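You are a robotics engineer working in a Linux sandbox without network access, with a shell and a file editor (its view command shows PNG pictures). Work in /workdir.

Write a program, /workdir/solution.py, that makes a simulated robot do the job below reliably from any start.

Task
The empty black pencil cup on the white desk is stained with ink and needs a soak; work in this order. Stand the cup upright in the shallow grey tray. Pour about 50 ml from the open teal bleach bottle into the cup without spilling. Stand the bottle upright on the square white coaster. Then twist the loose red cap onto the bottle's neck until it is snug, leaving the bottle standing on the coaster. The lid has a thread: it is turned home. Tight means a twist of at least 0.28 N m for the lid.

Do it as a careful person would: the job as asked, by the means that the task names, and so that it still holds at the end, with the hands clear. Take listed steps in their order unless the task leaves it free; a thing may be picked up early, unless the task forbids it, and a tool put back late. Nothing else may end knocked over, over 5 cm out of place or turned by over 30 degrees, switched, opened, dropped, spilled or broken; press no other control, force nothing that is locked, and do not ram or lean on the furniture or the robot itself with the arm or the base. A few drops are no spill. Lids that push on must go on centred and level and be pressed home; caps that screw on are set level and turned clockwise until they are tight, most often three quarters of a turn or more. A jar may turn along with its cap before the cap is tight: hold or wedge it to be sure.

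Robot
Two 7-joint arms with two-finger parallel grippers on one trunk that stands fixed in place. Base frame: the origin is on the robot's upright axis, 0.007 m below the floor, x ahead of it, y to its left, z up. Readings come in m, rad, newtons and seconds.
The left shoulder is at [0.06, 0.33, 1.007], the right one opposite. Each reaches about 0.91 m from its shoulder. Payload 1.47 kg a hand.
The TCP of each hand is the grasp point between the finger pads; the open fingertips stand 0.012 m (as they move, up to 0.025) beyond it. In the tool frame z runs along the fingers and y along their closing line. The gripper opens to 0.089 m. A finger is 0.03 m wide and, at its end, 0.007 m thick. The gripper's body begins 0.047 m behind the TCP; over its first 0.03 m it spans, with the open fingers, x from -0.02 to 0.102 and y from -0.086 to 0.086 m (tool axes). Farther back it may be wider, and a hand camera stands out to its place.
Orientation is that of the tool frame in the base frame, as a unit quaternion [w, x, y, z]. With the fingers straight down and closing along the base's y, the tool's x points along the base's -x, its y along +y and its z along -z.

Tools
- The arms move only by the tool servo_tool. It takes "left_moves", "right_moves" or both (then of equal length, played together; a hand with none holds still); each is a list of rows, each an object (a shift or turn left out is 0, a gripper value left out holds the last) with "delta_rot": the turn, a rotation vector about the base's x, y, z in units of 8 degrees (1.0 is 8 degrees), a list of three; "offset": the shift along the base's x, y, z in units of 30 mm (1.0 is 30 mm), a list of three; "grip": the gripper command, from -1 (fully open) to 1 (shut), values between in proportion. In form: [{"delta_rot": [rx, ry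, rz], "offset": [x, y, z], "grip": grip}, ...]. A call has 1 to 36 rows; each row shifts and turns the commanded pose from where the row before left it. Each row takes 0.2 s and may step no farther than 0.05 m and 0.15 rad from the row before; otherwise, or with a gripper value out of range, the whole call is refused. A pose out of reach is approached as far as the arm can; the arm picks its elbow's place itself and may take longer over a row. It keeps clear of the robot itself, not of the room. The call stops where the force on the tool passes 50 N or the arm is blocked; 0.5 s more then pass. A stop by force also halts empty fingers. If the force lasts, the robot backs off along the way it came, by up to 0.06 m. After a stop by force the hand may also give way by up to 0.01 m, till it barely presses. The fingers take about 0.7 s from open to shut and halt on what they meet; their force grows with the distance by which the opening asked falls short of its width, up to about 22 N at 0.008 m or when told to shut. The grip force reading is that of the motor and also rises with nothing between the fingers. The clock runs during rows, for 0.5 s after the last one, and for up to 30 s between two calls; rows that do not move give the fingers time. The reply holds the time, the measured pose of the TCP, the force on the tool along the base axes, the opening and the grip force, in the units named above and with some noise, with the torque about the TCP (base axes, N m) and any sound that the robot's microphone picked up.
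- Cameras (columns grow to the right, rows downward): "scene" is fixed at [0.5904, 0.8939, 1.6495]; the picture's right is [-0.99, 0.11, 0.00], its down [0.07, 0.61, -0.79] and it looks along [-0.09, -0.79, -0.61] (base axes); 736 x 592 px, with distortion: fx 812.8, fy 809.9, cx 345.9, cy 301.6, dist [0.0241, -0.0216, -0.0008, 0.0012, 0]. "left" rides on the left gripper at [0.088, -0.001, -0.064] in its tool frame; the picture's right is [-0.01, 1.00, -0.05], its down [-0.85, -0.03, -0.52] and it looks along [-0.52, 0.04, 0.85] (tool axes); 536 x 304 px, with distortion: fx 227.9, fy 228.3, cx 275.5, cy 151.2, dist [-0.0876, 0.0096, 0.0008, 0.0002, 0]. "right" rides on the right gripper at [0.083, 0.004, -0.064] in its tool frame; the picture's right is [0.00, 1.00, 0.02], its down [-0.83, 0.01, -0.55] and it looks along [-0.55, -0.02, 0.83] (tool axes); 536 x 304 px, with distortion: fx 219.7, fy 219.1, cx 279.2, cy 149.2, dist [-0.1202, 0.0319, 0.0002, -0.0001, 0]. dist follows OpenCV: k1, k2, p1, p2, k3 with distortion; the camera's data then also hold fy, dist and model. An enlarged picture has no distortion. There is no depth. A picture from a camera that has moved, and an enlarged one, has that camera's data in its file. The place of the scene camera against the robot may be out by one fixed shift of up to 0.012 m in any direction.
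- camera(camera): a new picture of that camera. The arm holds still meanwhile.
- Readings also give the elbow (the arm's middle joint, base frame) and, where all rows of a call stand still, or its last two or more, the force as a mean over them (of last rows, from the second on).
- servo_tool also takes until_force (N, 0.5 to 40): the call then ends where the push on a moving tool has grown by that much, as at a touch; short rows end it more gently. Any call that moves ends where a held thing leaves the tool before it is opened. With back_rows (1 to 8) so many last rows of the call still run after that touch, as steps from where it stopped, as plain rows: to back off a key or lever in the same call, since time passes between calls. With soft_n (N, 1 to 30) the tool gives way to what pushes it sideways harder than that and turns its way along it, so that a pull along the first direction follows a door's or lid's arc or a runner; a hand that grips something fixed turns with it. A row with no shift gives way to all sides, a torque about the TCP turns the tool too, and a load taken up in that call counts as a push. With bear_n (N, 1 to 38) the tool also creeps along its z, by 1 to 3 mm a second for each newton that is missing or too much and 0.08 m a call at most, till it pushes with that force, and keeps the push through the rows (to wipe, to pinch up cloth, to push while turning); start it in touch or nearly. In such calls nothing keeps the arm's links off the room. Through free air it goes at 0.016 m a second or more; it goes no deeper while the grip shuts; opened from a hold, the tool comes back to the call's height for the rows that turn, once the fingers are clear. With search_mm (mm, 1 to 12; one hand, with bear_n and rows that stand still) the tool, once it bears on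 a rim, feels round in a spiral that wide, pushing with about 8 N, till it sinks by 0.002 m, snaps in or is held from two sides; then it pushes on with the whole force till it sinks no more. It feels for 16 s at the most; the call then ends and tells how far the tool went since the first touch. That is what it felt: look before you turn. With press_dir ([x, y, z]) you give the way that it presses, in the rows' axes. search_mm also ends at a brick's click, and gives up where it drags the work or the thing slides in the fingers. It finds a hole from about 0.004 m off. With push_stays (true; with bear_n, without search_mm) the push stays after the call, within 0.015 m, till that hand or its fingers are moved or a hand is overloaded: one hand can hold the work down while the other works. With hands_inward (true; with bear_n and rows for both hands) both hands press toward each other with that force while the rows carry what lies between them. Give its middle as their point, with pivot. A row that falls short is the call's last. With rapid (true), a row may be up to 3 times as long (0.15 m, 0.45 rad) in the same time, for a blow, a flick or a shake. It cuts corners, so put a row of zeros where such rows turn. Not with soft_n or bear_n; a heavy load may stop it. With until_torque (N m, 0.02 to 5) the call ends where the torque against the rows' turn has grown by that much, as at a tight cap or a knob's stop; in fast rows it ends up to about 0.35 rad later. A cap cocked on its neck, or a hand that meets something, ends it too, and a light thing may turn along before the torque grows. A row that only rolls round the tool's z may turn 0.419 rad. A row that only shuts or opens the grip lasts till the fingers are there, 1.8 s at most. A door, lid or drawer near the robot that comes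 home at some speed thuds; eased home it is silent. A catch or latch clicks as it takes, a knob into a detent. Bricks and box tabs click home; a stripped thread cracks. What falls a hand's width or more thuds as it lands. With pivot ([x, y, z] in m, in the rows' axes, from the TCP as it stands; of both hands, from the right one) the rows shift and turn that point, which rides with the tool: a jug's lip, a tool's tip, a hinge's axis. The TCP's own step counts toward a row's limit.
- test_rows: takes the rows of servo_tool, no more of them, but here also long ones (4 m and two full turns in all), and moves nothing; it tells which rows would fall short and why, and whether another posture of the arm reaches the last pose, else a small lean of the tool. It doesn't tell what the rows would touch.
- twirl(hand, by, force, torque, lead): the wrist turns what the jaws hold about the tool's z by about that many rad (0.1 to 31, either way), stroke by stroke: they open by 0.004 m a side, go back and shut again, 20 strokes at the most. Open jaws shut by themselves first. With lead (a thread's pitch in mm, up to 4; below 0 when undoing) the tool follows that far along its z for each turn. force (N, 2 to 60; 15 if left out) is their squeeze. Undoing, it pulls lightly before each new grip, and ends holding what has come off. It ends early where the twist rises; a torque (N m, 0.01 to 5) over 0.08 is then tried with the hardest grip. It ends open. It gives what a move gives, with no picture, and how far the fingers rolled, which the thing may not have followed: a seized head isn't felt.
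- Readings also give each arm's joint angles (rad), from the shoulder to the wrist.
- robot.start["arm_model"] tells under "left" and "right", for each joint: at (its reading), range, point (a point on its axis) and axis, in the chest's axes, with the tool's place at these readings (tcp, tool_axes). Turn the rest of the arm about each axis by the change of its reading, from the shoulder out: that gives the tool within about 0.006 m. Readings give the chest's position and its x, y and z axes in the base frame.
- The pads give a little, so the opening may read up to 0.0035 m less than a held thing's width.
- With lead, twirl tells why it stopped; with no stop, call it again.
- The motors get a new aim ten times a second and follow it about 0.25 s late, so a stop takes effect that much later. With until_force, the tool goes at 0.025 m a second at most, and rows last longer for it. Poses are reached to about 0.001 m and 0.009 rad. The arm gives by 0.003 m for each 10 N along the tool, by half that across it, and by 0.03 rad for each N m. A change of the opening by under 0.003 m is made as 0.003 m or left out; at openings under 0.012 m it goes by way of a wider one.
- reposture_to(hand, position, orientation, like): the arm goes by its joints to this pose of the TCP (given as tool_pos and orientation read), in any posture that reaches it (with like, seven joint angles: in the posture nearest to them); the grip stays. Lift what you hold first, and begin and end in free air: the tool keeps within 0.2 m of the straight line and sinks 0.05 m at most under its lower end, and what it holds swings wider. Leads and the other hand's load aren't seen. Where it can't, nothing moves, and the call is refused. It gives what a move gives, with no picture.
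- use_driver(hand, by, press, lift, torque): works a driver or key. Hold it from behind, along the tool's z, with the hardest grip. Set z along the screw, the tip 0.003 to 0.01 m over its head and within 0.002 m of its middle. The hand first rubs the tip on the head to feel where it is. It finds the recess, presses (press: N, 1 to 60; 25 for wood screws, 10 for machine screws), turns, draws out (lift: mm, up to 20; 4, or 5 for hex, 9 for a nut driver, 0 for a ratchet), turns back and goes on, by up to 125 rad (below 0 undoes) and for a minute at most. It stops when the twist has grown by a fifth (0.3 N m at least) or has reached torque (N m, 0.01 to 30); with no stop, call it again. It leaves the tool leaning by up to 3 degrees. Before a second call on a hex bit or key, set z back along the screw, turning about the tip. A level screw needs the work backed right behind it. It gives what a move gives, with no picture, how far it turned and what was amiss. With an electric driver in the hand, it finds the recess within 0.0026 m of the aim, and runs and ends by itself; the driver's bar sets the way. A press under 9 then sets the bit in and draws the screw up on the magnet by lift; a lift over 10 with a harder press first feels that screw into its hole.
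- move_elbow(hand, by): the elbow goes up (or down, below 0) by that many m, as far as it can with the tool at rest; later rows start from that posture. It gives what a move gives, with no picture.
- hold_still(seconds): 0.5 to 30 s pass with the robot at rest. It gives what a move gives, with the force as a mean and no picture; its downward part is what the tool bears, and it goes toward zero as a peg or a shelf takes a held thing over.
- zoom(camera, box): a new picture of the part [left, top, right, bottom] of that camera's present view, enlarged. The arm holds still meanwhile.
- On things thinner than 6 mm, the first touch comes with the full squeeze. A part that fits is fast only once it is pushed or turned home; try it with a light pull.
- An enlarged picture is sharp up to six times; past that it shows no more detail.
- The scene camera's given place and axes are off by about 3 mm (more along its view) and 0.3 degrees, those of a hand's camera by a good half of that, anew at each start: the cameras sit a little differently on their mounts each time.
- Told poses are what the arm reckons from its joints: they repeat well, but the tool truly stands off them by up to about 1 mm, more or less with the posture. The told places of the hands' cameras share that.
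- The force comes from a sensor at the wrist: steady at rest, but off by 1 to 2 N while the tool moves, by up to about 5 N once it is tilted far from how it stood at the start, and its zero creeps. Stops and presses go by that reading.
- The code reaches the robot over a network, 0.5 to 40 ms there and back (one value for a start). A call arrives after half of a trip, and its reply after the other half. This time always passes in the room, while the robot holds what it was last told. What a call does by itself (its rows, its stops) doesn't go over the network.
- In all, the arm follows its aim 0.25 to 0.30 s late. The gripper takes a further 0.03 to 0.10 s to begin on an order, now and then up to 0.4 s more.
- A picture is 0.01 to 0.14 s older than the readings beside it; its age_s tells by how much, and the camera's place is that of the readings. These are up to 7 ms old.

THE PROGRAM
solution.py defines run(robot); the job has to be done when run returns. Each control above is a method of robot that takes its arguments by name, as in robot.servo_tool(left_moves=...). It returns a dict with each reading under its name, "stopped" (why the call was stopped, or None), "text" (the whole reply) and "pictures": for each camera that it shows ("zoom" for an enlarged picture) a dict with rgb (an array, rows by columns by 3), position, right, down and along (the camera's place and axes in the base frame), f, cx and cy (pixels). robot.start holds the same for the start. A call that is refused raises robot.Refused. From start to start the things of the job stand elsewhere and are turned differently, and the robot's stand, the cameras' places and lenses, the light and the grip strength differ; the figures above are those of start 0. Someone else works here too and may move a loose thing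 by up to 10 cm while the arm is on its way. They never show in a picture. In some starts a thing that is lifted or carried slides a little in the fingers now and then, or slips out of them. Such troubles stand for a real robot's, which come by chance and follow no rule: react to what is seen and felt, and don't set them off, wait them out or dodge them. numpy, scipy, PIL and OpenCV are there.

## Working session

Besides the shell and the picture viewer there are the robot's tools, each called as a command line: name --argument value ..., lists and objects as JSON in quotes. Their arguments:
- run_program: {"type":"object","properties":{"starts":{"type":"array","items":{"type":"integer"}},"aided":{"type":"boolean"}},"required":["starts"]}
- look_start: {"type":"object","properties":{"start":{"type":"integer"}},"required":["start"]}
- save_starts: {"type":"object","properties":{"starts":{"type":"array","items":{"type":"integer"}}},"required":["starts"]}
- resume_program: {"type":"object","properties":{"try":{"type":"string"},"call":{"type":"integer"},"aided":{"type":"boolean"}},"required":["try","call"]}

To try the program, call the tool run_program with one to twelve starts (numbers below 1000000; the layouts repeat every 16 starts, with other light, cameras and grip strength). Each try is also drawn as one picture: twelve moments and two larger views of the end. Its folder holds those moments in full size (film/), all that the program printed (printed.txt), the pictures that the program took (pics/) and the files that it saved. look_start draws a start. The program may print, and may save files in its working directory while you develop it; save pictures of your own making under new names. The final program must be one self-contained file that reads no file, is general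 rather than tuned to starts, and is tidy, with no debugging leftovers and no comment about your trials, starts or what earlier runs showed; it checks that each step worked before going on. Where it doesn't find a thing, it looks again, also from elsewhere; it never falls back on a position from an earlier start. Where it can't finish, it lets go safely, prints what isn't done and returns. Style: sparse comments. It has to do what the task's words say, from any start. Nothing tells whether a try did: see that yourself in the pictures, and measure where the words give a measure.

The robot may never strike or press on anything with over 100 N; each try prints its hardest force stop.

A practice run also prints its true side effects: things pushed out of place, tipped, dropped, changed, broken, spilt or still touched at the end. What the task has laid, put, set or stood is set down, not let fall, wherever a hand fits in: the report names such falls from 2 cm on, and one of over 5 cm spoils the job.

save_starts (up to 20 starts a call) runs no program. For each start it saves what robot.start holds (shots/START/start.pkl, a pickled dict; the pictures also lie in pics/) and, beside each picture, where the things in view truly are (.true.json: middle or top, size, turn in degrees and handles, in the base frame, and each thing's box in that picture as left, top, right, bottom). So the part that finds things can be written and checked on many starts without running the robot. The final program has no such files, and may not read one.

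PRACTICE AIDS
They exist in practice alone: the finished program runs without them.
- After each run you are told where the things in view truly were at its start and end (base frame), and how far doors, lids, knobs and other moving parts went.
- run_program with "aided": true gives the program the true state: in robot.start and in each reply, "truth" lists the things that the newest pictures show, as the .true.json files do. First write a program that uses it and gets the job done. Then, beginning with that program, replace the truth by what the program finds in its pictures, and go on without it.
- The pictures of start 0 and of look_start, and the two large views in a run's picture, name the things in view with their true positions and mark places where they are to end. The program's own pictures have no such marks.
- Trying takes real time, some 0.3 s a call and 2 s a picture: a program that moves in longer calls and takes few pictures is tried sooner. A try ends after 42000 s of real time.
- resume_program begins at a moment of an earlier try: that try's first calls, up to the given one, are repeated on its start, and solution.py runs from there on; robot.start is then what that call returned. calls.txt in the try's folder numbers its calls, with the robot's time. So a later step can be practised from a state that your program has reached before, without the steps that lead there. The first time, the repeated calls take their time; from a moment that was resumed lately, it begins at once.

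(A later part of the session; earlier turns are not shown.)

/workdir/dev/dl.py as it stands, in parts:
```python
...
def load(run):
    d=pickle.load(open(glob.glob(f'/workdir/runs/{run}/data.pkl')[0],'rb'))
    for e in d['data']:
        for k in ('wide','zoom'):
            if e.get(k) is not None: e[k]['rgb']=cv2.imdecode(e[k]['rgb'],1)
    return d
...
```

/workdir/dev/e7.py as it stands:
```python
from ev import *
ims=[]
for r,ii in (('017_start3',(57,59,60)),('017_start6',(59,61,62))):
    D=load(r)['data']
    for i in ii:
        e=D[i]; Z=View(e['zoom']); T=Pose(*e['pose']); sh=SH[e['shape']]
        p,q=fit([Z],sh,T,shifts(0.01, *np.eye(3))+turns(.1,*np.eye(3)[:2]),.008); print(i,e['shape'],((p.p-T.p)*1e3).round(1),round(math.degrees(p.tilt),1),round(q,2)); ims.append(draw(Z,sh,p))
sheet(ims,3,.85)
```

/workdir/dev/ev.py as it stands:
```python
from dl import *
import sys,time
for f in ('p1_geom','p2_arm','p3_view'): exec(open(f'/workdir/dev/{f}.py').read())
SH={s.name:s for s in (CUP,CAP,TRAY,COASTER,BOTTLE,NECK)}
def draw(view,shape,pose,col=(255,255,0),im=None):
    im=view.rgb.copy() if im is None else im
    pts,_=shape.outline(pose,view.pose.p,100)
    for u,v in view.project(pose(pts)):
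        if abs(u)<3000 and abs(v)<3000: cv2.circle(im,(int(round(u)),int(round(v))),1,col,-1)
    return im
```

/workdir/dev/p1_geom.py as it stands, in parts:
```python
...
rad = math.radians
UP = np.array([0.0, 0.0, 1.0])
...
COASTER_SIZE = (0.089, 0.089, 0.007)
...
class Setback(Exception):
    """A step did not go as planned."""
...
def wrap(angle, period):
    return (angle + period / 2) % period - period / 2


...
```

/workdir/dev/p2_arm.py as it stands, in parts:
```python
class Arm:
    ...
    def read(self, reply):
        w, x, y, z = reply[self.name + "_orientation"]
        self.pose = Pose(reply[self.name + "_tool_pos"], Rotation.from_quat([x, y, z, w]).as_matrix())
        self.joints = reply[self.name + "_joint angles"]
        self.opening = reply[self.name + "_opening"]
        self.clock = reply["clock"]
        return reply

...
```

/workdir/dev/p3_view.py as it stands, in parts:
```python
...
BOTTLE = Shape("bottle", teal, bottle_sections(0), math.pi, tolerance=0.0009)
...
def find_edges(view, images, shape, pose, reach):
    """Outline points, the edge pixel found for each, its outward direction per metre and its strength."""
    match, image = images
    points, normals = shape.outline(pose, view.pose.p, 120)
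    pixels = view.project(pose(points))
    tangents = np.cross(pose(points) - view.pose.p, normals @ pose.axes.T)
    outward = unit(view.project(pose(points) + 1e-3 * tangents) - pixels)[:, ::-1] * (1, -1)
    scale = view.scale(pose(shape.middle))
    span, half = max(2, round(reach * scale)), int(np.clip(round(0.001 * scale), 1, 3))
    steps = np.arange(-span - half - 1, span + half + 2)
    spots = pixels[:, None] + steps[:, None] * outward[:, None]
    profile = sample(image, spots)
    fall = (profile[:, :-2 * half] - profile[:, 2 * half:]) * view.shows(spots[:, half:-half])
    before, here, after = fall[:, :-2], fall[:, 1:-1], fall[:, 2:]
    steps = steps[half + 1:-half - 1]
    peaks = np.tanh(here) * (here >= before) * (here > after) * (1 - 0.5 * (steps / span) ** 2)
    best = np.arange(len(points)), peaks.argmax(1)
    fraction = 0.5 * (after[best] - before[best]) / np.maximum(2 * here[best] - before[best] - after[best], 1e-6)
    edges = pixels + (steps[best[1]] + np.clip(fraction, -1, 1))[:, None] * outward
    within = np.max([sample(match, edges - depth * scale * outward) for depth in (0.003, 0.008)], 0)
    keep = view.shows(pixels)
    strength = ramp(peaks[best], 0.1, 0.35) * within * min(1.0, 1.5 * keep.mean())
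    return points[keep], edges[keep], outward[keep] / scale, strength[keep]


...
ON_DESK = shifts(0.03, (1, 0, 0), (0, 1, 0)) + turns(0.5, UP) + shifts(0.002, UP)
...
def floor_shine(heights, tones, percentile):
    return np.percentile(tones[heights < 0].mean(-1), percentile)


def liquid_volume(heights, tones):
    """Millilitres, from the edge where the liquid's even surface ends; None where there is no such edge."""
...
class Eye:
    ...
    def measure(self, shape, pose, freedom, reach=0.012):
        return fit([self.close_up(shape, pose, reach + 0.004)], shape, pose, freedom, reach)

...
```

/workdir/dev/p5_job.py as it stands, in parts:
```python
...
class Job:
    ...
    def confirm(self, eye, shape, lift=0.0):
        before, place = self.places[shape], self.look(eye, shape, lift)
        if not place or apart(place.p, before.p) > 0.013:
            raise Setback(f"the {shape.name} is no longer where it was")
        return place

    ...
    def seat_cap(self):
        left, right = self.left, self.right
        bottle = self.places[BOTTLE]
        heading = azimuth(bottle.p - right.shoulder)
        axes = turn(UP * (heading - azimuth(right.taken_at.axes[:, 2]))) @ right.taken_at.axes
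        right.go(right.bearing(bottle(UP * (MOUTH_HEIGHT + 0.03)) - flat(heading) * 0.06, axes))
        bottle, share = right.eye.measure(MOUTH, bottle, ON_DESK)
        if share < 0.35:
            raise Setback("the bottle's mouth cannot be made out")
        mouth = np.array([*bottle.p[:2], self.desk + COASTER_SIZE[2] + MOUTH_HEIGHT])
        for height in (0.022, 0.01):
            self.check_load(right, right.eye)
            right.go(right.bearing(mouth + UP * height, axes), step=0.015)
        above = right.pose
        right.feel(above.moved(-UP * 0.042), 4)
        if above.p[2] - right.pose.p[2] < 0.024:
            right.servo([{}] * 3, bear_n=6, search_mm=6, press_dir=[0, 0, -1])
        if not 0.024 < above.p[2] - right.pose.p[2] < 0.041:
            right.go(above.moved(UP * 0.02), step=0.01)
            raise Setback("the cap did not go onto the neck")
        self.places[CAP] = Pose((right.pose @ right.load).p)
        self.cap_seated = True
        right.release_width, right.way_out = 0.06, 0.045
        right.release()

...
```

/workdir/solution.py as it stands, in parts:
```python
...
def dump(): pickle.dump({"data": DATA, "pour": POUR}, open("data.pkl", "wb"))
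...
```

View /tmp/m.png

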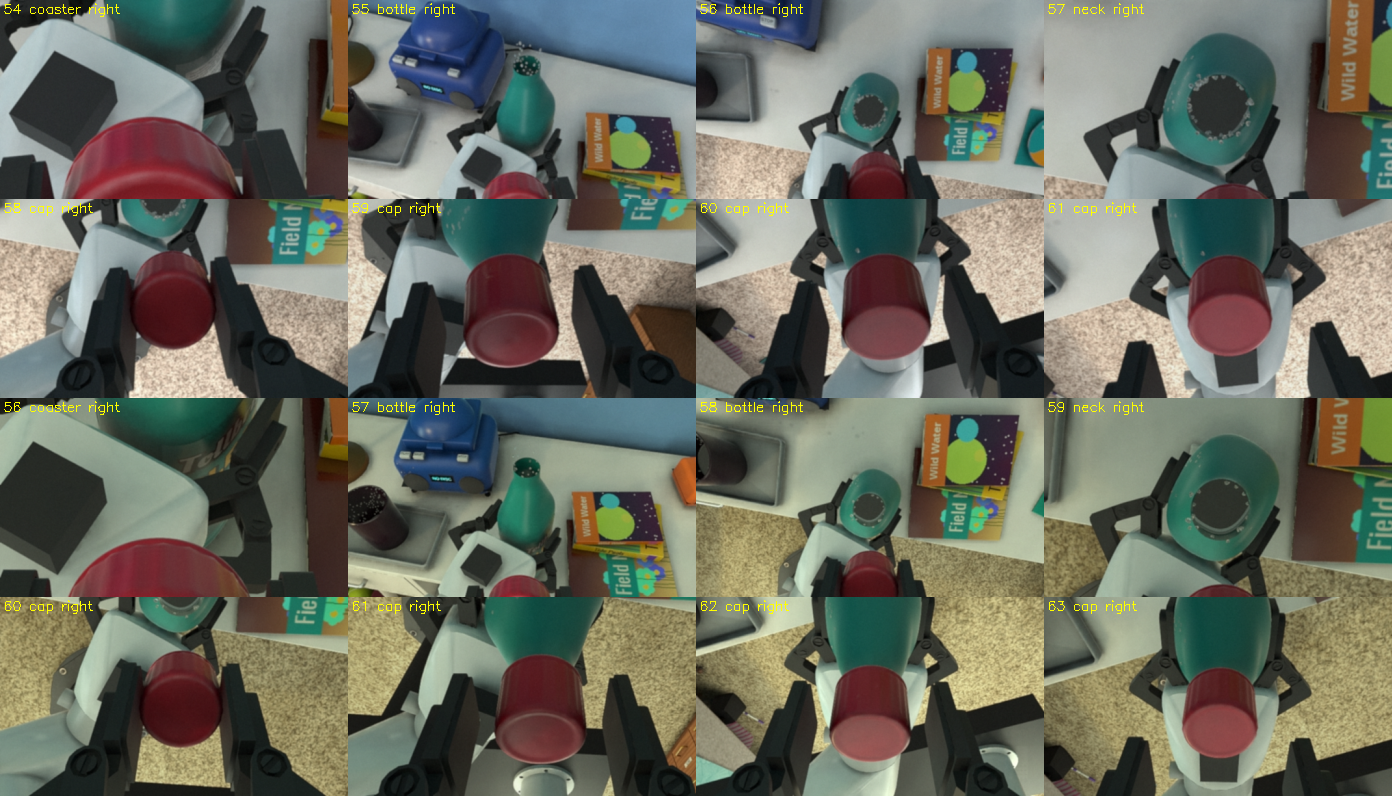

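```bash
cd /workdir/dev && cat util.py | head -40; ls ../runs/017_start3 ../runs/017_start3/pics | head -30; head -20 ../runs/017_start3/calls.txt | cut -c1-200; python3 e7.py 2>&1 | tail; python3 -c "
import json;print(json.dumps(json.load(open('/workdir/shots/3/pics/000_scene.true.json')))[:2500])"
```

```text
import json,glob,os
import numpy as np
from PIL import Image
exec(open('/workdir/dev/base.py').read()); exec(open('/workdir/dev/hand0.py').read())
np.set_printoptions(precision=4,suppress=True,linewidth=170)
def loadpic(f):
    j=json.load(open(f[:-4]+'.json'))
    for k in ('position','right','down','along'): j[k]=np.array(j[k],float)
    j['rgb']=np.array(Image.open(f).convert('RGB'))
    return j
def pic(run,n):
    return loadpic(glob.glob(f'/workdir/runs/{run}*/pics/{n:03d}_*.png')[0])
def tri(obs):
    A=np.zeros((3,3));b=np.zeros(3)
    for p,px in obs:
        d=unit(rays(p,px));M=np.eye(3)-np.outer(d,d);A+=M;b+=M@p['position']
    X=np.linalg.solve(A,b)
    return X,[np.round(project(p,X)-px,1) for p,px in obs]
../runs/017_start3:
calls.txt
data.pkl
film
film.png
log.txt
pics
printed.txt
solution.py

../runs/017_start3/pics:
000_left.json
000_left.png
000_right.json
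000_right.png
000_scene.json
000_scene.png
002_right.json
002_right.png
003_zoom.json
003_zoom.png
004_right.json
004_right.png
005_zoom.json
005_zoom.png
006_right.json
006_right.png
007_zoom.json
007_zoom.png
008_right.json
1 3.4 s reposture_to
2 3.4 s camera
3 3.4 s zoom
4 3.4 s camera
5 3.4 s zoom
6 3.5 s camera
7 3.5 s zoom
8 3.5 s camera
9 3.5 s zoom
10 5.6 s servo_tool
11 5.6 s camera
12 5.6 s zoom
13 5.7 s camera
14 5.7 s zoom
15 5.7 s camera
16 5.7 s zoom
17 5.7 s camera
18 5.7 s zoom
19 5.8 s camera
20 5.8 s zoom
<string>:156: RuntimeWarning: Mean of empty slice.
numpy/_core/_methods.py:144: RuntimeWarning: invalid value encountered in scalar divide
  ret = ret.dtype.type(ret / rcount)
57 neck [0. 0. 0.] 0.0 0.0
59 cap [-0.1 -0.2 -1.4] 3.1 0.88
60 cap [ 0.1  0.3 -0.8] 0.5 0.88
59 neck [0. 0. 0.] 0.0 0.0
61 cap [-5.5 -0.3 -4.1] 0.7 0.93
62 cap [-4.3  2.  -2.5] 0.7 0.89
{"time_s": 0.0, "things": [{"name": "pencil cup", "centre": [0.82, 0.165, 0.791], "size": [0.086, 0.084, 0.095], "yaw": -84.0, "tilt": 0, "foot_top_z": [0.743, 0.838], "box": [478, 353, 540, 408]}, {"name": "stone tray", "centre": [0.648, 0.145, 0.753], "size": [0.22, 0.13, 0.02], "yaw": -85.0, "tilt": 0, "foot_top_z": [0.743, 0.763], "box": [366, 268, 489, 388]}, {"name": "bleach bottle", "centre": [0.605, -0.073, 0.874], "size": [0.088, 0.07, 0.263], "yaw": -142.0, "tilt": 0, "foot_top_z": [0.743, 1.006], "box": [297, 332, 353, 404]}, {"name": "transfer coaster", "centre": [0.656, -0.195, 0.746], "size": [0.09, 0.09, 0.007], "yaw": 163.0, "tilt": 0, "foot_top_z": [0.743, 0.75], "box": [264, 418, 329, 486]}]}
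```

```bash
cd /workdir/dev && python3 - <<'EOF'
import re
s=open('p5_job.py').read()
s=s.replace('''        bottle, share = right.eye.measure(MOUTH, bottle, ON_DESK)
        if share < 0.35:
            raise Setback("the bottle's mouth cannot be made out")
''','''        bottle = self.confirm(right.eye, BOTTLE, COASTER_SIZE[2])
''')
open('p5_job.py','w').write(s)
s=open('p3_view.py').read()
s=s.replace("min(1.0, 1.5 * keep.mean())","min(1.0, keep.sum() / 80)")
open('p3_view.py','w').write(s)
EOF
cat > p9_dev.py <<'EOF'


# ---- development logging only ----
import pickle, sys, traceback
np.set_printoptions(precision=4, suppress=True, linewidth=220)
_LOG = open("log.txt", "w"); _FITS = []; _TRUTH = {}; _N = [0]; _T0 = [0.0]; _CLOCK = [0.0]
_KEYS = {"cup": ("pencil cup", .095), "tray": ("stone tray", .02), "bottle": ("bleach bottle", .263), "neck": ("bleach bottle", .263),
         "coaster": ("transfer coaster", .007), "cap": ("lid", .028)}
def note(*a): print(*a, file=_LOG, flush=True)
def _watch(r):
    for t in r.get("truth") or []:
        t = dict(t); t.setdefault("tilt", 0); t.setdefault("yaw", 0); t["n"] = _N[0]
        if "centre" not in t: continue
        if t["name"] not in [k for k, _ in _KEYS.values()]: t["name"] += " %.1f %.1f" % tuple(t["centre"][1:])
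        o = _TRUTH.get(t["name"])
        if o and (np.linalg.norm(np.subtract(o["centre"], t["centre"])) > 0.003 or abs(o["tilt"] - t["tilt"]) > 2):
            note("      TRUE moved", t["name"], t["centre"], t["yaw"], t["tilt"])
        _TRUTH[t["name"]] = t
def _where():
    names = [f.name for f in traceback.extract_stack() if f.name in vars(Job)]
    return ">".join(n for n in names if n not in ("attempt", "__init__"))
class _Robot:
    def __init__(self, robot): self._r = robot; self.start = robot.start; self.Refused = robot.Refused; _watch(robot.start)
    def __getattr__(self, name):
        f = getattr(self._r, name)
        def call(**k):
            cpu = time.process_time() - _T0[0]
            try: r = f(**k)
            except self.Refused as e:
                note("REFUSED", name, e); raise
            finally: _T0[0] = time.process_time()
            _N[0] += 1; _CLOCK[0] = r.get("clock", _CLOCK[0])
            h = k.get("hand") or k.get("camera") or ("right" if "right_moves" in k else "left")
            if name in ("camera", "zoom"): note(_N[0], "%.1f cpu%.1f" % (_CLOCK[0], cpu), name, h, k.get("box", ""), _where())
            else:
                opts = {a: (len(b) if a.endswith("moves") else b) for a, b in k.items() if a not in ("hand", "position", "orientation", "like")}
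                note(_N[0], "%.1f cpu%.1f" % (_CLOCK[0], cpu), name, opts, r[h + "_tool_pos"], "open", r[h + "_opening"], "F", r.get(h + "_mean force") or r[h + "_wrist_force"],
                     "STOP " + str(r["stopped"]) if r["stopped"] else "", r.get("fingers rolled", ""), _where())
                extra = {a: b for a, b in r.items() if not a.startswith(("left_", "right_", "chest")) and a not in ("clock", "text", "stopped", "pictures", "truth", "fingers rolled")}
                if extra: note("      extra", extra)
            _watch(r)
            return r
        return call
_fit = fit
def fit(views, shape, pose, freedom, reach):
    p, share = _fit(views, shape, pose, freedom, reach)
    key, h = _KEYS[shape.name]; t = _TRUTH.get(key); err = ""
    if t and t["n"] == _N[0]:
        err = "ERR %s yaw %.0f tilt %.1f/%s" % (((p(UP * h / 2) - t["centre"]) * 1e3).round(1), math.degrees(wrap(p.yaw - rad(t["yaw"]), shape.period or 1e-6)), math.degrees(p.tilt), t["tilt"])
    note("    fit#%d" % len(_FITS), shape.name, "share %.2f" % share, p.p, "yaw %.0f tilt %.1f" % (math.degrees(p.yaw), math.degrees(p.tilt)), "d", ((p(shape.middle) - pose(shape.middle)) * 1e3).round(1), err)
    _FITS.append(dict(n=_N[0], shape=[k for k, v in globals().items() if v is shape][0], guess=(pose.p, pose.axes), freedom=freedom, reach=reach, got=(p.p, p.axes), share=share, truth=t, where=_where()))
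    return p, share
_volume = Job.read_volume
def _read_volume(self, wall):
    v = _volume(self, wall)
    note("    level", v and round(v, 1), "raw", liquid_volume(*wall), "shine %.2f %.2f" % (floor_shine(*wall, 30), floor_shine(*wall, 90)), "tilt %.2f" % math.degrees(self.tilt), "poured %.1f" % self.poured)
    return v
Job.read_volume = _read_volume
_print = print
def print(*a, **k):
    if not k: note("PRINT", *a); a = ("[%d]" % _N[0],) + a
    _print(*a, **k)
_run = run
def run(robot):
    try: _run(_Robot(robot))
    finally: pickle.dump(_FITS, open("fits.pkl", "wb"))
EOF
cat > b.sh <<'EOF'
#!/bin/sh
cd /workdir/dev
if [ "$1" = final ]; then cat p1_geom.py p2_arm.py p3_view.py p5_job.py > ../solution.py
else cat p1_geom.py p2_arm.py p3_view.py p5_job.py p9_dev.py "$@" > ../solution.py; fi
python3 -m py_compile ../solution.py && (python3 -m pyflakes ../solution.py 2>/dev/null; wc -l ../solution.py)
EOF
chmod +x b.sh; ./b.sh
```

```text
1069 ../solution.py
```

run_program --starts '[3]' --aided true

```text
start 3: the program ran to its end; ended at 203 s after 207 calls; force stops 0; side effects: none; picture: runs/018_start3/film.png
truly, at the start (base frame, m): pencil cup middle [0.82, 0.165, 0.791], turned -84.0 degrees; stone tray middle [0.648, 0.145, 0.753], turned -85.0 degrees; bleach bottle middle [0.605, -0.073, 0.874], turned -142.0 degrees; transfer coaster middle [0.656, -0.195, 0.746], turned 163.0 degrees
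truly, at the end (base frame, m): pencil cup middle [0.644, 0.147, 0.795], turned -86.0 degrees; stone tray middle [0.648, 0.145, 0.753], turned -85.0 degrees; bleach bottle middle [0.607, -0.074, 0.874], turned 168.0 degrees; transfer coaster middle [0.656, -0.195, 0.746], turned 163.0 degrees; cd player stop button middle [0.757, -0.038, 0.847], slid to -0.0 (shut 0.0, open 0.003); cd player skip button middle [0.763, 0.046, 0.847], slid to -0.0 (shut 0.0, open 0.003); cd player play button middle [0.765, 0.072, 0.847], slid to -0.0 (shut 0.0, open 0.003); cd player middle [0.83, 0.007, 0.799], turned -94.0 degrees; cd player lid middle [0.843, 0.006, 0.873], turned to -0.0 degrees (shut 0.0, open 85.0); lid middle [0.814, -0.234, 0.757], turned -86.0 degrees; book middle [0.651, -0.395, 0.747], turned -83.0 degrees; desk drawer middle [0.715, 0.193, 0.631], slid to 0.0 (shut 0.0, open 0.3); book middle [0.73, -0.378, 0.777], turned -81.0 degrees; book middle [0.721, -0.389, 0.761], turned -91.0 degrees; desk lamp middle [0.803, 0.235, 0.903], turned -94.0 degrees
truly, parts that move: cd player stop button slides from 0 (shut) to 3 (open) mm: -0 at the start, -0 to -0 on the way, -0 at the end; cd player skip button slides from 0 (shut) to 3 (open) mm: -0 at the start, -0 to -0 on the way, -0 at the end; cd player play button slides from 0 (shut) to 3 (open) mm: -0 at the start, -0 to -0 on the way, -0 at the end; cd player lid turns from 0 (shut) to 85 (open) degrees: -0 at the start, -0 to -0 on the way, -0 at the end; desk lamp power switch turns from 0 (shut) to 50 (open) degrees: -0 at the start, -0 to -0 on the way, -0 at the end; desk drawer slides from 0 (shut) to 300 (open) mm: 0 at the start, 0 to 0 on the way, 0 at the end; soap dispenser pump slides from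 0 (shut) to 13 (open) mm: -0 at the start, -0 to -0 on the way, -0 at the end; shampoo pump bottle pump slides from 0 (shut) to 13 (open) mm: -0 at the start, -0 to -0 on the way, -0 at the end
[72] Setback: the cup's rim cannot be made out.
[79] Setback: the cup's rim cannot be made out.
[159] Setback: the cup's rim cannot be made out.
[194] Setback: the cup's rim cannot be made out.
[201] Setback: the cup's rim cannot be made out.
[207] Not done: pour 50 ml into the cup; stand the bottle on the coaster; twist the cap tight.
```

```bash
cd /workdir/runs/018_start3 && sed -n 1,175p log.txt | cut -c1-230
```

```text
1 3.8 cpu0.2 reposture_to {} [0.55, -0.1201, 1.1597] open 0.0887 F [0.0, -0.1, 0.3]   survey
2 3.8 cpu0.0 camera right  survey>find>look
    fit#0 bottle share 0.98 [ 0.6058 -0.0716  0.7492] yaw 34 tilt 0.0 d [ 0.8  3.5 -0.8] ERR [0.8 1.4 6.7] yaw -4 tilt 0.0/0
    fit#1 bottle share 0.98 [ 0.6057 -0.0716  0.7492] yaw 34 tilt 0.0 d [ 5.7  3.5 -0.8] ERR [0.7 1.4 6.7] yaw -4 tilt 0.0/0
    fit#2 bottle share 0.00 [ 0.61   -0.1001  0.75  ] yaw 30 tilt 0.0 d [0. 0. 0.] ERR [  5.  -27.1   7.5] yaw -8 tilt 0.0/0
    fit#3 bottle share 0.15 [ 0.6195 -0.0505  0.75  ] yaw -4 tilt 0.0 d [ -0.5 -10.4   0. ] ERR [14.5 22.5  7.5] yaw -42 tilt 0.0/0
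3 3.8 cpu1.0 zoom right [195, 92, 257, 158] survey>find>look
    fit#4 bottle share 1.00 [ 0.6043 -0.0723  0.7482] yaw 35 tilt 0.0 d [-1.4 -0.7 -1.1] ERR [-0.7  0.7  5.7] yaw -3 tilt 0.0/0
4 5.9 cpu0.0 servo_tool {'right_moves': 2} [0.5722, -0.0771, 1.1453] open 0.0887 F [0.3, 0.2, 0.6]   survey>watch
      extra {"right joints allow a turn about the tool's z of": [2.967, -3.142]}
5 5.9 cpu0.0 zoom right [229, 112, 294, 185] survey>find>look
    fit#5 bottle share 0.89 [ 0.6048 -0.0714  0.7486] yaw 38 tilt 0.0 d [ 0.4  0.9 -1.4] ERR [-0.2  1.6  6.1] yaw -0 tilt 0.0/0
6 5.9 cpu0.0 zoom right [226, 109, 297, 187] survey
7 7.7 cpu0.0 servo_tool {'right_moves': 6} [0.572, -0.2707, 1.1432] open 0.0887 F [0.1, 0.0, 0.2]   survey>watch
      extra {"right joints allow a turn about the tool's z of": [3.84, -3.665]}
      TRUE moved book -0.4 0.8 [0.721, -0.389, 0.761] -91.0 0
8 7.7 cpu0.0 zoom right [78, 100, 207, 183] survey
      TRUE moved book -0.4 0.8 [0.73, -0.378, 0.777] -81.0 0
      TRUE moved book -0.4 0.8 [0.721, -0.389, 0.761] -91.0 0
    fit#6 bottle share 0.80 [ 0.6049 -0.0713  0.7422] yaw 37 tilt 0.0 d [ 0.1  0.1 -7.8] ERR [-0.1  1.7 -0.3] yaw -1 tilt 0.0/0
9 9.5 cpu0.1 servo_tool {'right_moves': 6} [0.5728, -0.0769, 1.136] open 0.0887 F [0.3, -0.1, -0.1]   place_cup>take_cup>watch
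      extra {"right joints allow a turn about the tool's z of": [2.967, -3.142]}
10 9.5 cpu0.0 camera right  place_cup>take_cup>find>look
    fit#7 tray share 0.52 [0.6477 0.1479 0.7422] yaw 94 tilt 0.0 d [ 2.7  4.8 -0. ] ERR [-0.3  2.9 -0.8] yaw -1 tilt 0.0/0
    fit#8 tray share 0.52 [0.4618 0.292  0.7422] yaw 175 tilt 0.0 d [-3.2 -1.1 -0. ] ERR [-186.2  147.    -0.8] yaw 80 tilt 0.0/0
    fit#9 tray share 0.52 [0.6477 0.1479 0.7422] yaw 94 tilt 0.0 d [ 2.7 -5.2 -0. ] ERR [-0.3  2.9 -0.8] yaw -1 tilt 0.0/0
    fit#10 tray share 0.39 [0.6222 0.0904 0.7422] yaw 7 tilt 0.0 d [-2.8 -2.7 -0. ] ERR [-25.8 -54.6  -0.8] yaw -88 tilt 0.0/0
11 9.5 cpu3.9 zoom right [124, 74, 228, 146] place_cup>take_cup>find>look
    fit#11 tray share 0.91 [0.6475 0.1479 0.7414] yaw 94 tilt 0.0 d [-0.2  0.1 -0.8] ERR [-0.5  2.9 -1.6] yaw -1 tilt 0.0/0
12 17.7 cpu0.0 reposture_to {} [0.4999, 0.2596, 1.1497] open 0.0887 F [-0.6, 0.0, -0.2]   place_cup>take_cup
13 17.7 cpu0.0 camera left  place_cup>take_cup>look
    fit#12 cup share 0.92 [0.8196 0.1623 0.7423] yaw 0 tilt 0.0 d [-5.4  2.7  0.1] ERR [-0.4 -2.7 -1.2] yaw 0 tilt 0.0/0
    fit#13 cup share 0.94 [0.82   0.1624 0.7421] yaw 13 tilt 0.0 d [-35.    7.8  -0.1] ERR [ 0.  -2.6 -1.4] yaw 0 tilt 0.0/0
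    fit#14 cup share 0.91 [0.8194 0.1624 0.7424] yaw -5 tilt 0.0 d [19.4  2.8  0.2] ERR [-0.6 -2.6 -1.1] yaw -0 tilt 0.0/0
    fit#15 cup share 0.22 [0.6195 0.5966 0.7422] yaw -3 tilt 0.0 d [-10.5 -13.   -0. ] ERR [-200.5  431.6   -1.3] yaw -0 tilt 0.0/0
14 17.7 cpu0.3 zoom left [207, 69, 247, 118] place_cup>take_cup>look
    fit#16 cup share 0.61 [0.8213 0.1626 0.7424] yaw -0 tilt 0.0 d [1.7 0.3 0.1] ERR [ 1.3 -2.4 -1.1] yaw -0 tilt 0.0/0
15 19.0 cpu0.0 servo_tool {'right_moves': 2} [0.616, -0.0378, 1.1381] open 0.0887 F [0.1, -0.4, 0.5]   place_cup>take_cup>watch
      extra {"right joints allow a turn about the tool's z of": [2.793, -3.316]}
16 20.4 cpu0.0 servo_tool {'left_moves': 1} [0.4999, 0.2599, 1.15] open 0.0218 F [-0.23, -0.07, -0.25]   place_cup>take_cup
      extra {"left joints allow a turn about the tool's z of": [1.047, -5.411]}
17 23.0 cpu0.0 servo_tool {'left_moves': 10} [0.7115, 0.1788, 0.9087] open 0.0218 F [-0.6, -0.5, -1.1]   place_cup>take_cup>approach
      extra {"left joints allow a turn about the tool's z of": [1.92, -5.061]}
18 23.0 cpu0.0 zoom left [198, 23, 296, 147] place_cup>take_cup>approach>confirm>look
    fit#17 cup share 0.72 [0.8247 0.1646 0.7429] yaw 7 tilt 0.0 d [3.3 2.  0.7] ERR [ 4.7 -0.4 -0.6] yaw -0 tilt 0.0/0
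19 23.9 cpu0.0 servo_tool {'left_moves': 2} [0.7673, 0.1925, 0.8724] open 0.0218 F [-0.1, 0.1, -0.4]   place_cup>take_cup>approach
      extra {"left joints allow a turn about the tool's z of": [1.92, -5.061]}
20 23.9 cpu0.0 zoom left [162, 10, 300, 187] place_cup>take_cup>approach>confirm>look
    fit#18 cup share 0.67 [0.8229 0.1638 0.7435] yaw 6 tilt 0.0 d [-1.8 -0.8  1.3] ERR [ 2.9 -1.2 -0. ] yaw -0 tilt 0.0/0
21 24.7 cpu0.0 servo_tool {'left_moves': 1} [0.7701, 0.1926, 0.8707] open 0.0218 F [-0.5, 0.1, -0.5]   place_cup>take_cup>approach
      extra {"left joints allow a turn about the tool's z of": [1.92, -5.061]}
22 28.6 cpu0.0 servo_tool {'left_moves': 17, 'until_force': 5} [0.811, 0.2012, 0.8439] open 0.0218 F [-0.3, 0.3, -0.5]   place_cup>take_cup>approach
      extra {"left joints allow a turn about the tool's z of": [1.92, -5.061]}
23 28.6 cpu0.0 zoom left [83, 0, 309, 280] place_cup>take_cup>approach>confirm>look
    fit#19 cup share 0.63 [0.8234 0.1648 0.7437] yaw 6 tilt 0.0 d [0.5 0.9 1.5] ERR [ 3.4 -0.2  0.2] yaw 0 tilt 0.0/0
24 29.6 cpu0.0 servo_tool {'left_moves': 1} [0.8111, 0.2013, 0.8439] open 0.0099 F [-0.26, 0.16, -0.2]   place_cup>take_cup
      extra {"left joints allow a turn about the tool's z of": [1.92, -5.061]}
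25 31.6 cpu0.0 servo_tool {'left_moves': 7} [0.7503, 0.1955, 0.884] open 0.0099 F [-0.5, -0.2, -2.1]   place_cup>take_cup
      extra {"left joints allow a turn about the tool's z of": [1.92, -5.061]}
      TRUE moved pencil cup [0.76, 0.159, 0.831] -84.0 0
26 31.6 cpu0.0 zoom left [43, 0, 327, 303] place_cup>check_load
    fit#20 cup share 0.74 [0.7644 0.1593 0.7841] yaw 6 tilt 1.2 d [1.  0.1 1.7] ERR [ 3.5 -0.   0.6] yaw -0 tilt 1.2/0
    fit#21 cup share 0.74 [0.7644 0.1593 0.7841] yaw 6 tilt 1.2 d [1.  0.1 1.7] ERR [ 3.5 -0.   0.6] yaw -0 tilt 1.2/0
    fit#22 cup share 0.73 [0.7644 0.1593 0.7841] yaw 6 tilt 1.2 d [1.  0.1 1.7] ERR [ 3.5 -0.   0.6] yaw 0 tilt 1.2/0
27 31.6 cpu0.1 zoom right [134, 93, 240, 170] place_cup>find>look
    fit#23 tray share 0.64 [0.6473 0.147  0.7419] yaw 94 tilt 0.0 d [-0.2 -1.  -0.3] ERR [-0.7  2.  -1.1] yaw -1 tilt 0.0/0
28 33.7 cpu0.0 servo_tool {'left_moves': 7} [0.6353, 0.1841, 0.8771] open 0.0099 F [-0.2, 0.0, -2.2]   place_cup
      extra {"left joints allow a turn about the tool's z of": [2.094, -4.887]}
      TRUE moved pencil cup [0.644, 0.147, 0.825] -83.0 1
29 33.7 cpu0.0 zoom left [42, 0, 326, 304] place_cup>check_load
    fit#24 cup share 0.78 [0.6478 0.1467 0.7773] yaw 6 tilt 0.5 d [-0.2 -0.2 -0. ] ERR [ 3.6  0.1 -0.2] yaw 0 tilt 0.5/1
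    fit#25 cup share 0.78 [0.6478 0.1467 0.7773] yaw 6 tilt 0.5 d [-0.2 -0.2 -0. ] ERR [ 3.6  0.1 -0.2] yaw 0 tilt 0.5/1
    fit#26 cup share 0.78 [0.6478 0.1467 0.7772] yaw 6 tilt 0.5 d [-0.2 -0.2 -0. ] ERR [ 3.6  0.1 -0.3] yaw 0 tilt 0.5/1
30 33.7 cpu0.1 zoom right [134, 93, 241, 170] place_cup>find>look
    fit#27 tray share 0.62 [0.6473 0.147  0.7422] yaw 94 tilt 0.0 d [0. 0. 0.] ERR [-0.7  2.  -0.8] yaw -1 tilt 0.0/0
31 36.8 cpu0.0 servo_tool {'left_moves': 15, 'until_force': 3.5} [0.636, 0.1833, 0.8483] open 0.0099 F [-0.1, 0.0, -0.4] STOP stopped in row 12 (left hand): the force on the tool changed by as much as was asked; the commanded pose
      extra {"left joints allow a turn about the tool's z of": [2.269, -4.887], 'stopped in row 12 (left hand)': "the force on the tool changed by as much as was asked; the commanded pose now lies on the row's line, as far along a
      TRUE moved pencil cup [0.644, 0.146, 0.795] -84.0 1
32 37.7 cpu0.0 servo_tool {'left_moves': 1} [0.6354, 0.184, 0.8481] open 0.0211 F [-0.13, 0.04, -0.14]   place_cup
      extra {"left joints allow a turn about the tool's z of": [2.269, -4.887]}
33 39.3 cpu0.0 servo_tool {'left_moves': 5} [0.562, 0.1681, 0.8977] open 0.0211 F [-0.1, 0.2, -0.3]   place_cup
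      extra {"left joints allow a turn about the tool's z of": [2.094, -4.887]}
34 41.7 cpu0.0 servo_tool {'left_moves': 9} [0.5001, 0.3298, 1.1494] open 0.0211 F [0.7, -0.3, -0.9]   place_cup
      extra {"left joints allow a turn about the tool's z of": [0.873, -6.283]}
35 41.7 cpu0.0 zoom right [134, 93, 241, 170] place_cup>find>look
    fit#28 tray share 0.85 [0.6476 0.147  0.7423] yaw 94 tilt 0.0 d [0.3 0.  0. ] ERR [-0.4  2.  -0.7] yaw -1 tilt 0.0/0
36 41.7 cpu0.0 zoom right [144, 98, 213, 157] place_cup>find>look
    fit#29 cup share 0.50 [0.645  0.1481 0.7465] yaw 6 tilt 0.0 d [-2.7  1.5  0.2] ERR [ 1.   1.1 -1. ] yaw -0 tilt 0.0/0
37 41.7 cpu0.0 camera right  place_cup>find>look
    fit#30 cup share 0.64 [0.645  0.1491 0.7463] yaw 2 tilt 0.0 d [-2.8 -2.6  0.1] ERR [ 1.   2.1 -1.2] yaw 0 tilt 0.0/0
    fit#31 cup share 0.25 [0.6276 0.1651 0.7462] yaw 0 tilt 0.0 d [-0.2 -6.6 -0. ] ERR [-16.4  18.1  -1.3] yaw -0 tilt 0.0/0
    fit#32 cup share 0.22 [0.6706 0.1396 0.7462] yaw 2 tilt 0.0 d [-2.2 -2.1  0. ] ERR [26.6 -7.4 -1.3] yaw 0 tilt 0.0/0
    fit#33 cup share 0.18 [0.6634 0.1208 0.7462] yaw 1 tilt 0.0 d [-4.3  4.1  0. ] ERR [ 19.4 -26.2  -1.3] yaw 0 tilt 0.0/0
38 41.7 cpu0.2 zoom right [144, 101, 210, 156] place_cup>find>look
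    fit#34 cup share 0.54 [0.6453 0.1478 0.7465] yaw 4 tilt 0.0 d [ 0.4 -1.3  0.2] ERR [ 1.3  0.8 -1. ] yaw 0 tilt 0.0/0
39 43.2 cpu0.1 servo_tool {'right_moves': 2} [0.5723, -0.0766, 1.1359] open 0.0887 F [0.2, 0.0, 0.1]   pour>take_bottle>face_bottle>watch
      extra {"right joints allow a turn about the tool's z of": [2.967, -3.142]}
40 43.2 cpu0.0 zoom right [229, 111, 295, 184] pour>take_bottle>face_bottle>find>look
    fit#35 bottle share 0.88 [ 0.6039 -0.0724  0.7422] yaw 37 tilt 0.0 d [-1.  -1.2 -0.1] ERR [-1.1  0.6 -0.3] yaw -1 tilt 0.0/0
41 44.1 cpu0.0 servo_tool {'right_moves': 1} [0.5723, -0.0763, 1.1357] open 0.07 F [0.08, -0.04, 0.03]   pour>take_bottle>face_bottle
      extra {"right joints allow a turn about the tool's z of": [2.967, -3.142]}
42 46.2 cpu0.0 servo_tool {'right_moves': 8} [0.603, -0.0727, 1.0465] open 0.07 F [-0.2, 0.1, 0.2]   pour>take_bottle>face_bottle>approach
      extra {"right joints allow a turn about the tool's z of": [3.491, -2.793]}
      TRUE moved book -0.4 0.8 [0.73, -0.378, 0.777] -81.0 0
      TRUE moved book -0.4 0.8 [0.721, -0.389, 0.761] -91.0 0
43 46.2 cpu0.0 zoom right [199, 28, 296, 174] pour>take_bottle>face_bottle>approach>confirm>look
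      TRUE moved book -0.4 0.8 [0.73, -0.378, 0.777] -81.0 0
      TRUE moved book -0.4 0.8 [0.721, -0.389, 0.761] -91.0 0
    fit#36 bottle share 0.55 [ 0.6032 -0.0753  0.7422] yaw 37 tilt 0.0 d [-0.7 -2.9 -0. ] ERR [-1.8 -2.3 -0.3] yaw -1 tilt 0.0/0
44 47.0 cpu0.0 servo_tool {'right_moves': 1} [0.6033, -0.0756, 1.0418] open 0.07 F [-0.1, 0.2, 0.0]   pour>take_bottle>face_bottle>approach
      extra {"right joints allow a turn about the tool's z of": [3.491, -2.793]}
      TRUE moved book -0.4 0.8 [0.73, -0.378, 0.777] -81.0 0
      TRUE moved book -0.4 0.8 [0.721, -0.389, 0.761] -91.0 0
45 50.7 cpu0.0 servo_tool {'right_moves': 16, 'until_force': 5} [0.6034, -0.0751, 0.9956] open 0.07 F [0.1, -0.1, 0.4]   pour>take_bottle>face_bottle>approach
      extra {"right joints allow a turn about the tool's z of": [3.665, -2.967]}
      TRUE moved book -0.4 0.8 [0.73, -0.378, 0.777] -81.0 0
      TRUE moved book -0.4 0.8 [0.721, -0.389, 0.761] -91.0 0
46 50.7 cpu0.0 zoom right [189, 32, 310, 237] pour>take_bottle>face_bottle>approach>confirm>look
      TRUE moved book -0.4 0.8 [0.73, -0.378, 0.777] -81.0 0
      TRUE moved book -0.4 0.8 [0.721, -0.389, 0.761] -91.0 0
    fit#37 bottle share 0.56 [ 0.6028 -0.0749  0.7428] yaw 37 tilt 0.0 d [-0.3  0.4  0.6] ERR [-2.2 -1.9  0.3] yaw -1 tilt 0.0/0
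47 52.4 cpu0.0 servo_tool {'right_moves': 1} [0.6033, -0.0751, 0.9959] open 0.0303 F [-0.04, -0.24, 0.05]   pour>take_bottle>face_bottle
      extra {"right joints allow a turn about the tool's z of": [3.665, -2.967]}
      TRUE moved book -0.4 0.8 [0.73, -0.378, 0.777] -81.0 0
      TRUE moved book -0.4 0.8 [0.721, -0.389, 0.761] -91.0 0
48 54.6 cpu0.0 servo_tool {'right_moves': 8} [0.6035, -0.0752, 0.996] open 0.0303 F [-0.4, -0.5, 0.4]   pour>take_bottle>face_bottle
      extra {"right joints allow a turn about the tool's z of": [2.793, -3.665]}
      TRUE moved book -0.4 0.8 [0.73, -0.378, 0.777] -81.0 0
      TRUE moved book -0.4 0.8 [0.721, -0.389, 0.761] -91.0 0
49 55.8 cpu0.0 servo_tool {'right_moves': 1} [0.6035, -0.0752, 0.996] open 0.07 F [0.08, -0.06, 0.08]   pour>take_bottle>face_bottle
      extra {"right joints allow a turn about the tool's z of": [2.793, -3.665]}
      TRUE moved book -0.4 0.8 [0.73, -0.378, 0.777] -81.0 0
      TRUE moved book -0.4 0.8 [0.721, -0.389, 0.761] -91.0 0
50 56.9 cpu0.0 servo_tool {'right_moves': 3} [0.6032, -0.075, 1.0452] open 0.07 F [0.0, 0.1, -0.2]   pour>take_bottle>face_bottle
      extra {"right joints allow a turn about the tool's z of": [2.793, -3.665]}
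      TRUE moved book -0.4 0.8 [0.73, -0.378, 0.777] -81.0 0
      TRUE moved book -0.4 0.8 [0.721, -0.389, 0.761] -91.0 0
51 58.8 cpu0.0 servo_tool {'right_moves': 7} [0.5721, -0.0782, 1.1369] open 0.07 F [0.1, 0.0, -0.4]   pour>take_bottle>face_bottle>watch
      extra {"right joints allow a turn about the tool's z of": [2.967, -3.316]}
52 58.8 cpu0.0 zoom right [227, 111, 293, 184] pour>take_bottle>face_bottle>find>look
    fit#38 bottle share 0.89 [ 0.6039 -0.0742  0.7418] yaw -13 tilt 0.0 d [-0.  -1.7 -0.4] ERR [-1.1  0.8 -0.7] yaw -1 tilt 0.0/0
53 61.9 cpu0.0 reposture_to {} [0.5201, 0.2595, 1.1402] open 0.0211 F [-0.7, 0.0, -0.3]   pour>take_bottle
54 65.0 cpu0.0 servo_tool {'left_moves': 9} [0.4552, 0.0596, 0.9362] open 0.0211 F [-0.4, -0.2, -0.5]   pour>take_bottle
      extra {"left joints allow a turn about the tool's z of": [2.793, -3.142]}
55 66.1 cpu0.0 servo_tool {'left_moves': 1} [0.4555, 0.0599, 0.9372] open 0.0887 F [-0.43, -0.09, -0.6]   pour>take_bottle
      extra {"left joints allow a turn about the tool's z of": [2.793, -3.142]}
56 66.1 cpu0.0 zoom right [228, 112, 294, 184] pour>take_bottle>confirm>look
    fit#39 bottle share 0.90 [ 0.6039 -0.074   0.742 ] yaw -13 tilt 0.0 d [ 0.1  0.2 -0.2] ERR [-1.1  1.  -0.5] yaw -1 tilt 0.0/0
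57 67.5 cpu0.0 servo_tool {'left_moves': 4} [0.4754, -0.0447, 0.8758] open 0.0887 F [-0.4, 0.4, -0.7]   pour>take_bottle>approach
      extra {"left joints allow a turn about the tool's z of": [2.793, -4.014]}
      TRUE moved book -0.4 0.8 [0.73, -0.378, 0.777] -81.0 0
      TRUE moved book -0.4 0.8 [0.721, -0.389, 0.761] -91.0 0
58 67.5 cpu0.0 zoom right [228, 112, 294, 184] pour>take_bottle>approach>confirm>look
      TRUE moved book -0.4 0.8 [0.73, -0.378, 0.777] -81.0 0
      TRUE moved book -0.4 0.8 [0.721, -0.389, 0.761] -91.0 0
    fit#40 bottle share 0.90 [ 0.6039 -0.0739  0.742 ] yaw -13 tilt 0.0 d [ 0.   0.  -0.2] ERR [-1.1  1.1 -0.5] yaw -1 tilt 0.0/0
59 69.2 cpu0.0 servo_tool {'left_moves': 2} [0.5312, -0.0585, 0.8776] open 0.0887 F [-0.4, 0.2, -0.7]   pour>take_bottle>approach
      extra {"left joints allow a turn about the tool's z of": [2.793, -4.014]}
      TRUE moved book -0.4 0.8 [0.73, -0.378, 0.777] -81.0 0
      TRUE moved book -0.4 0.8 [0.721, -0.389, 0.761] -91.0 0
60 69.2 cpu0.0 zoom right [228, 112, 294, 184] pour>take_bottle>approach>confirm>look
      TRUE moved book -0.4 0.8 [0.73, -0.378, 0.777] -81.0 0
      TRUE moved book -0.4 0.8 [0.721, -0.389, 0.761] -91.0 0
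    fit#41 bottle share 0.90 [ 0.6039 -0.074   0.742 ] yaw -13 tilt 0.0 d [-0.  -0.1 -0.2] ERR [-1.1  1.  -0.5] yaw -1 tilt 0.0/0
61 70.0 cpu0.0 servo_tool {'left_moves': 1} [0.5365, -0.0587, 0.8778] open 0.0887 F [-0.3, 0.1, -0.8]   pour>take_bottle>approach
      extra {"left joints allow a turn about the tool's z of": [2.793, -4.014]}
      TRUE moved book -0.4 0.8 [0.73, -0.378, 0.777] -81.0 0
      TRUE moved book -0.4 0.8 [0.721, -0.389, 0.761] -91.0 0
62 75.1 cpu0.0 servo_tool {'left_moves': 23, 'until_force': 5} [0.6008, -0.0725, 0.8774] open 0.0887 F [-0.5, 0.0, -0.7]   pour>take_bottle>approach
      extra {"left joints allow a turn about the tool's z of": [2.793, -4.014]}
      TRUE moved book -0.4 0.8 [0.73, -0.378, 0.777] -81.0 0
      TRUE moved book -0.4 0.8 [0.721, -0.389, 0.761] -91.0 0
63 75.1 cpu0.0 zoom right [228, 112, 294, 184] pour>take_bottle>approach>confirm>look
      TRUE moved book -0.4 0.8 [0.73, -0.378, 0.777] -81.0 0
      TRUE moved book -0.4 0.8 [0.721, -0.389, 0.761] -91.0 0
```

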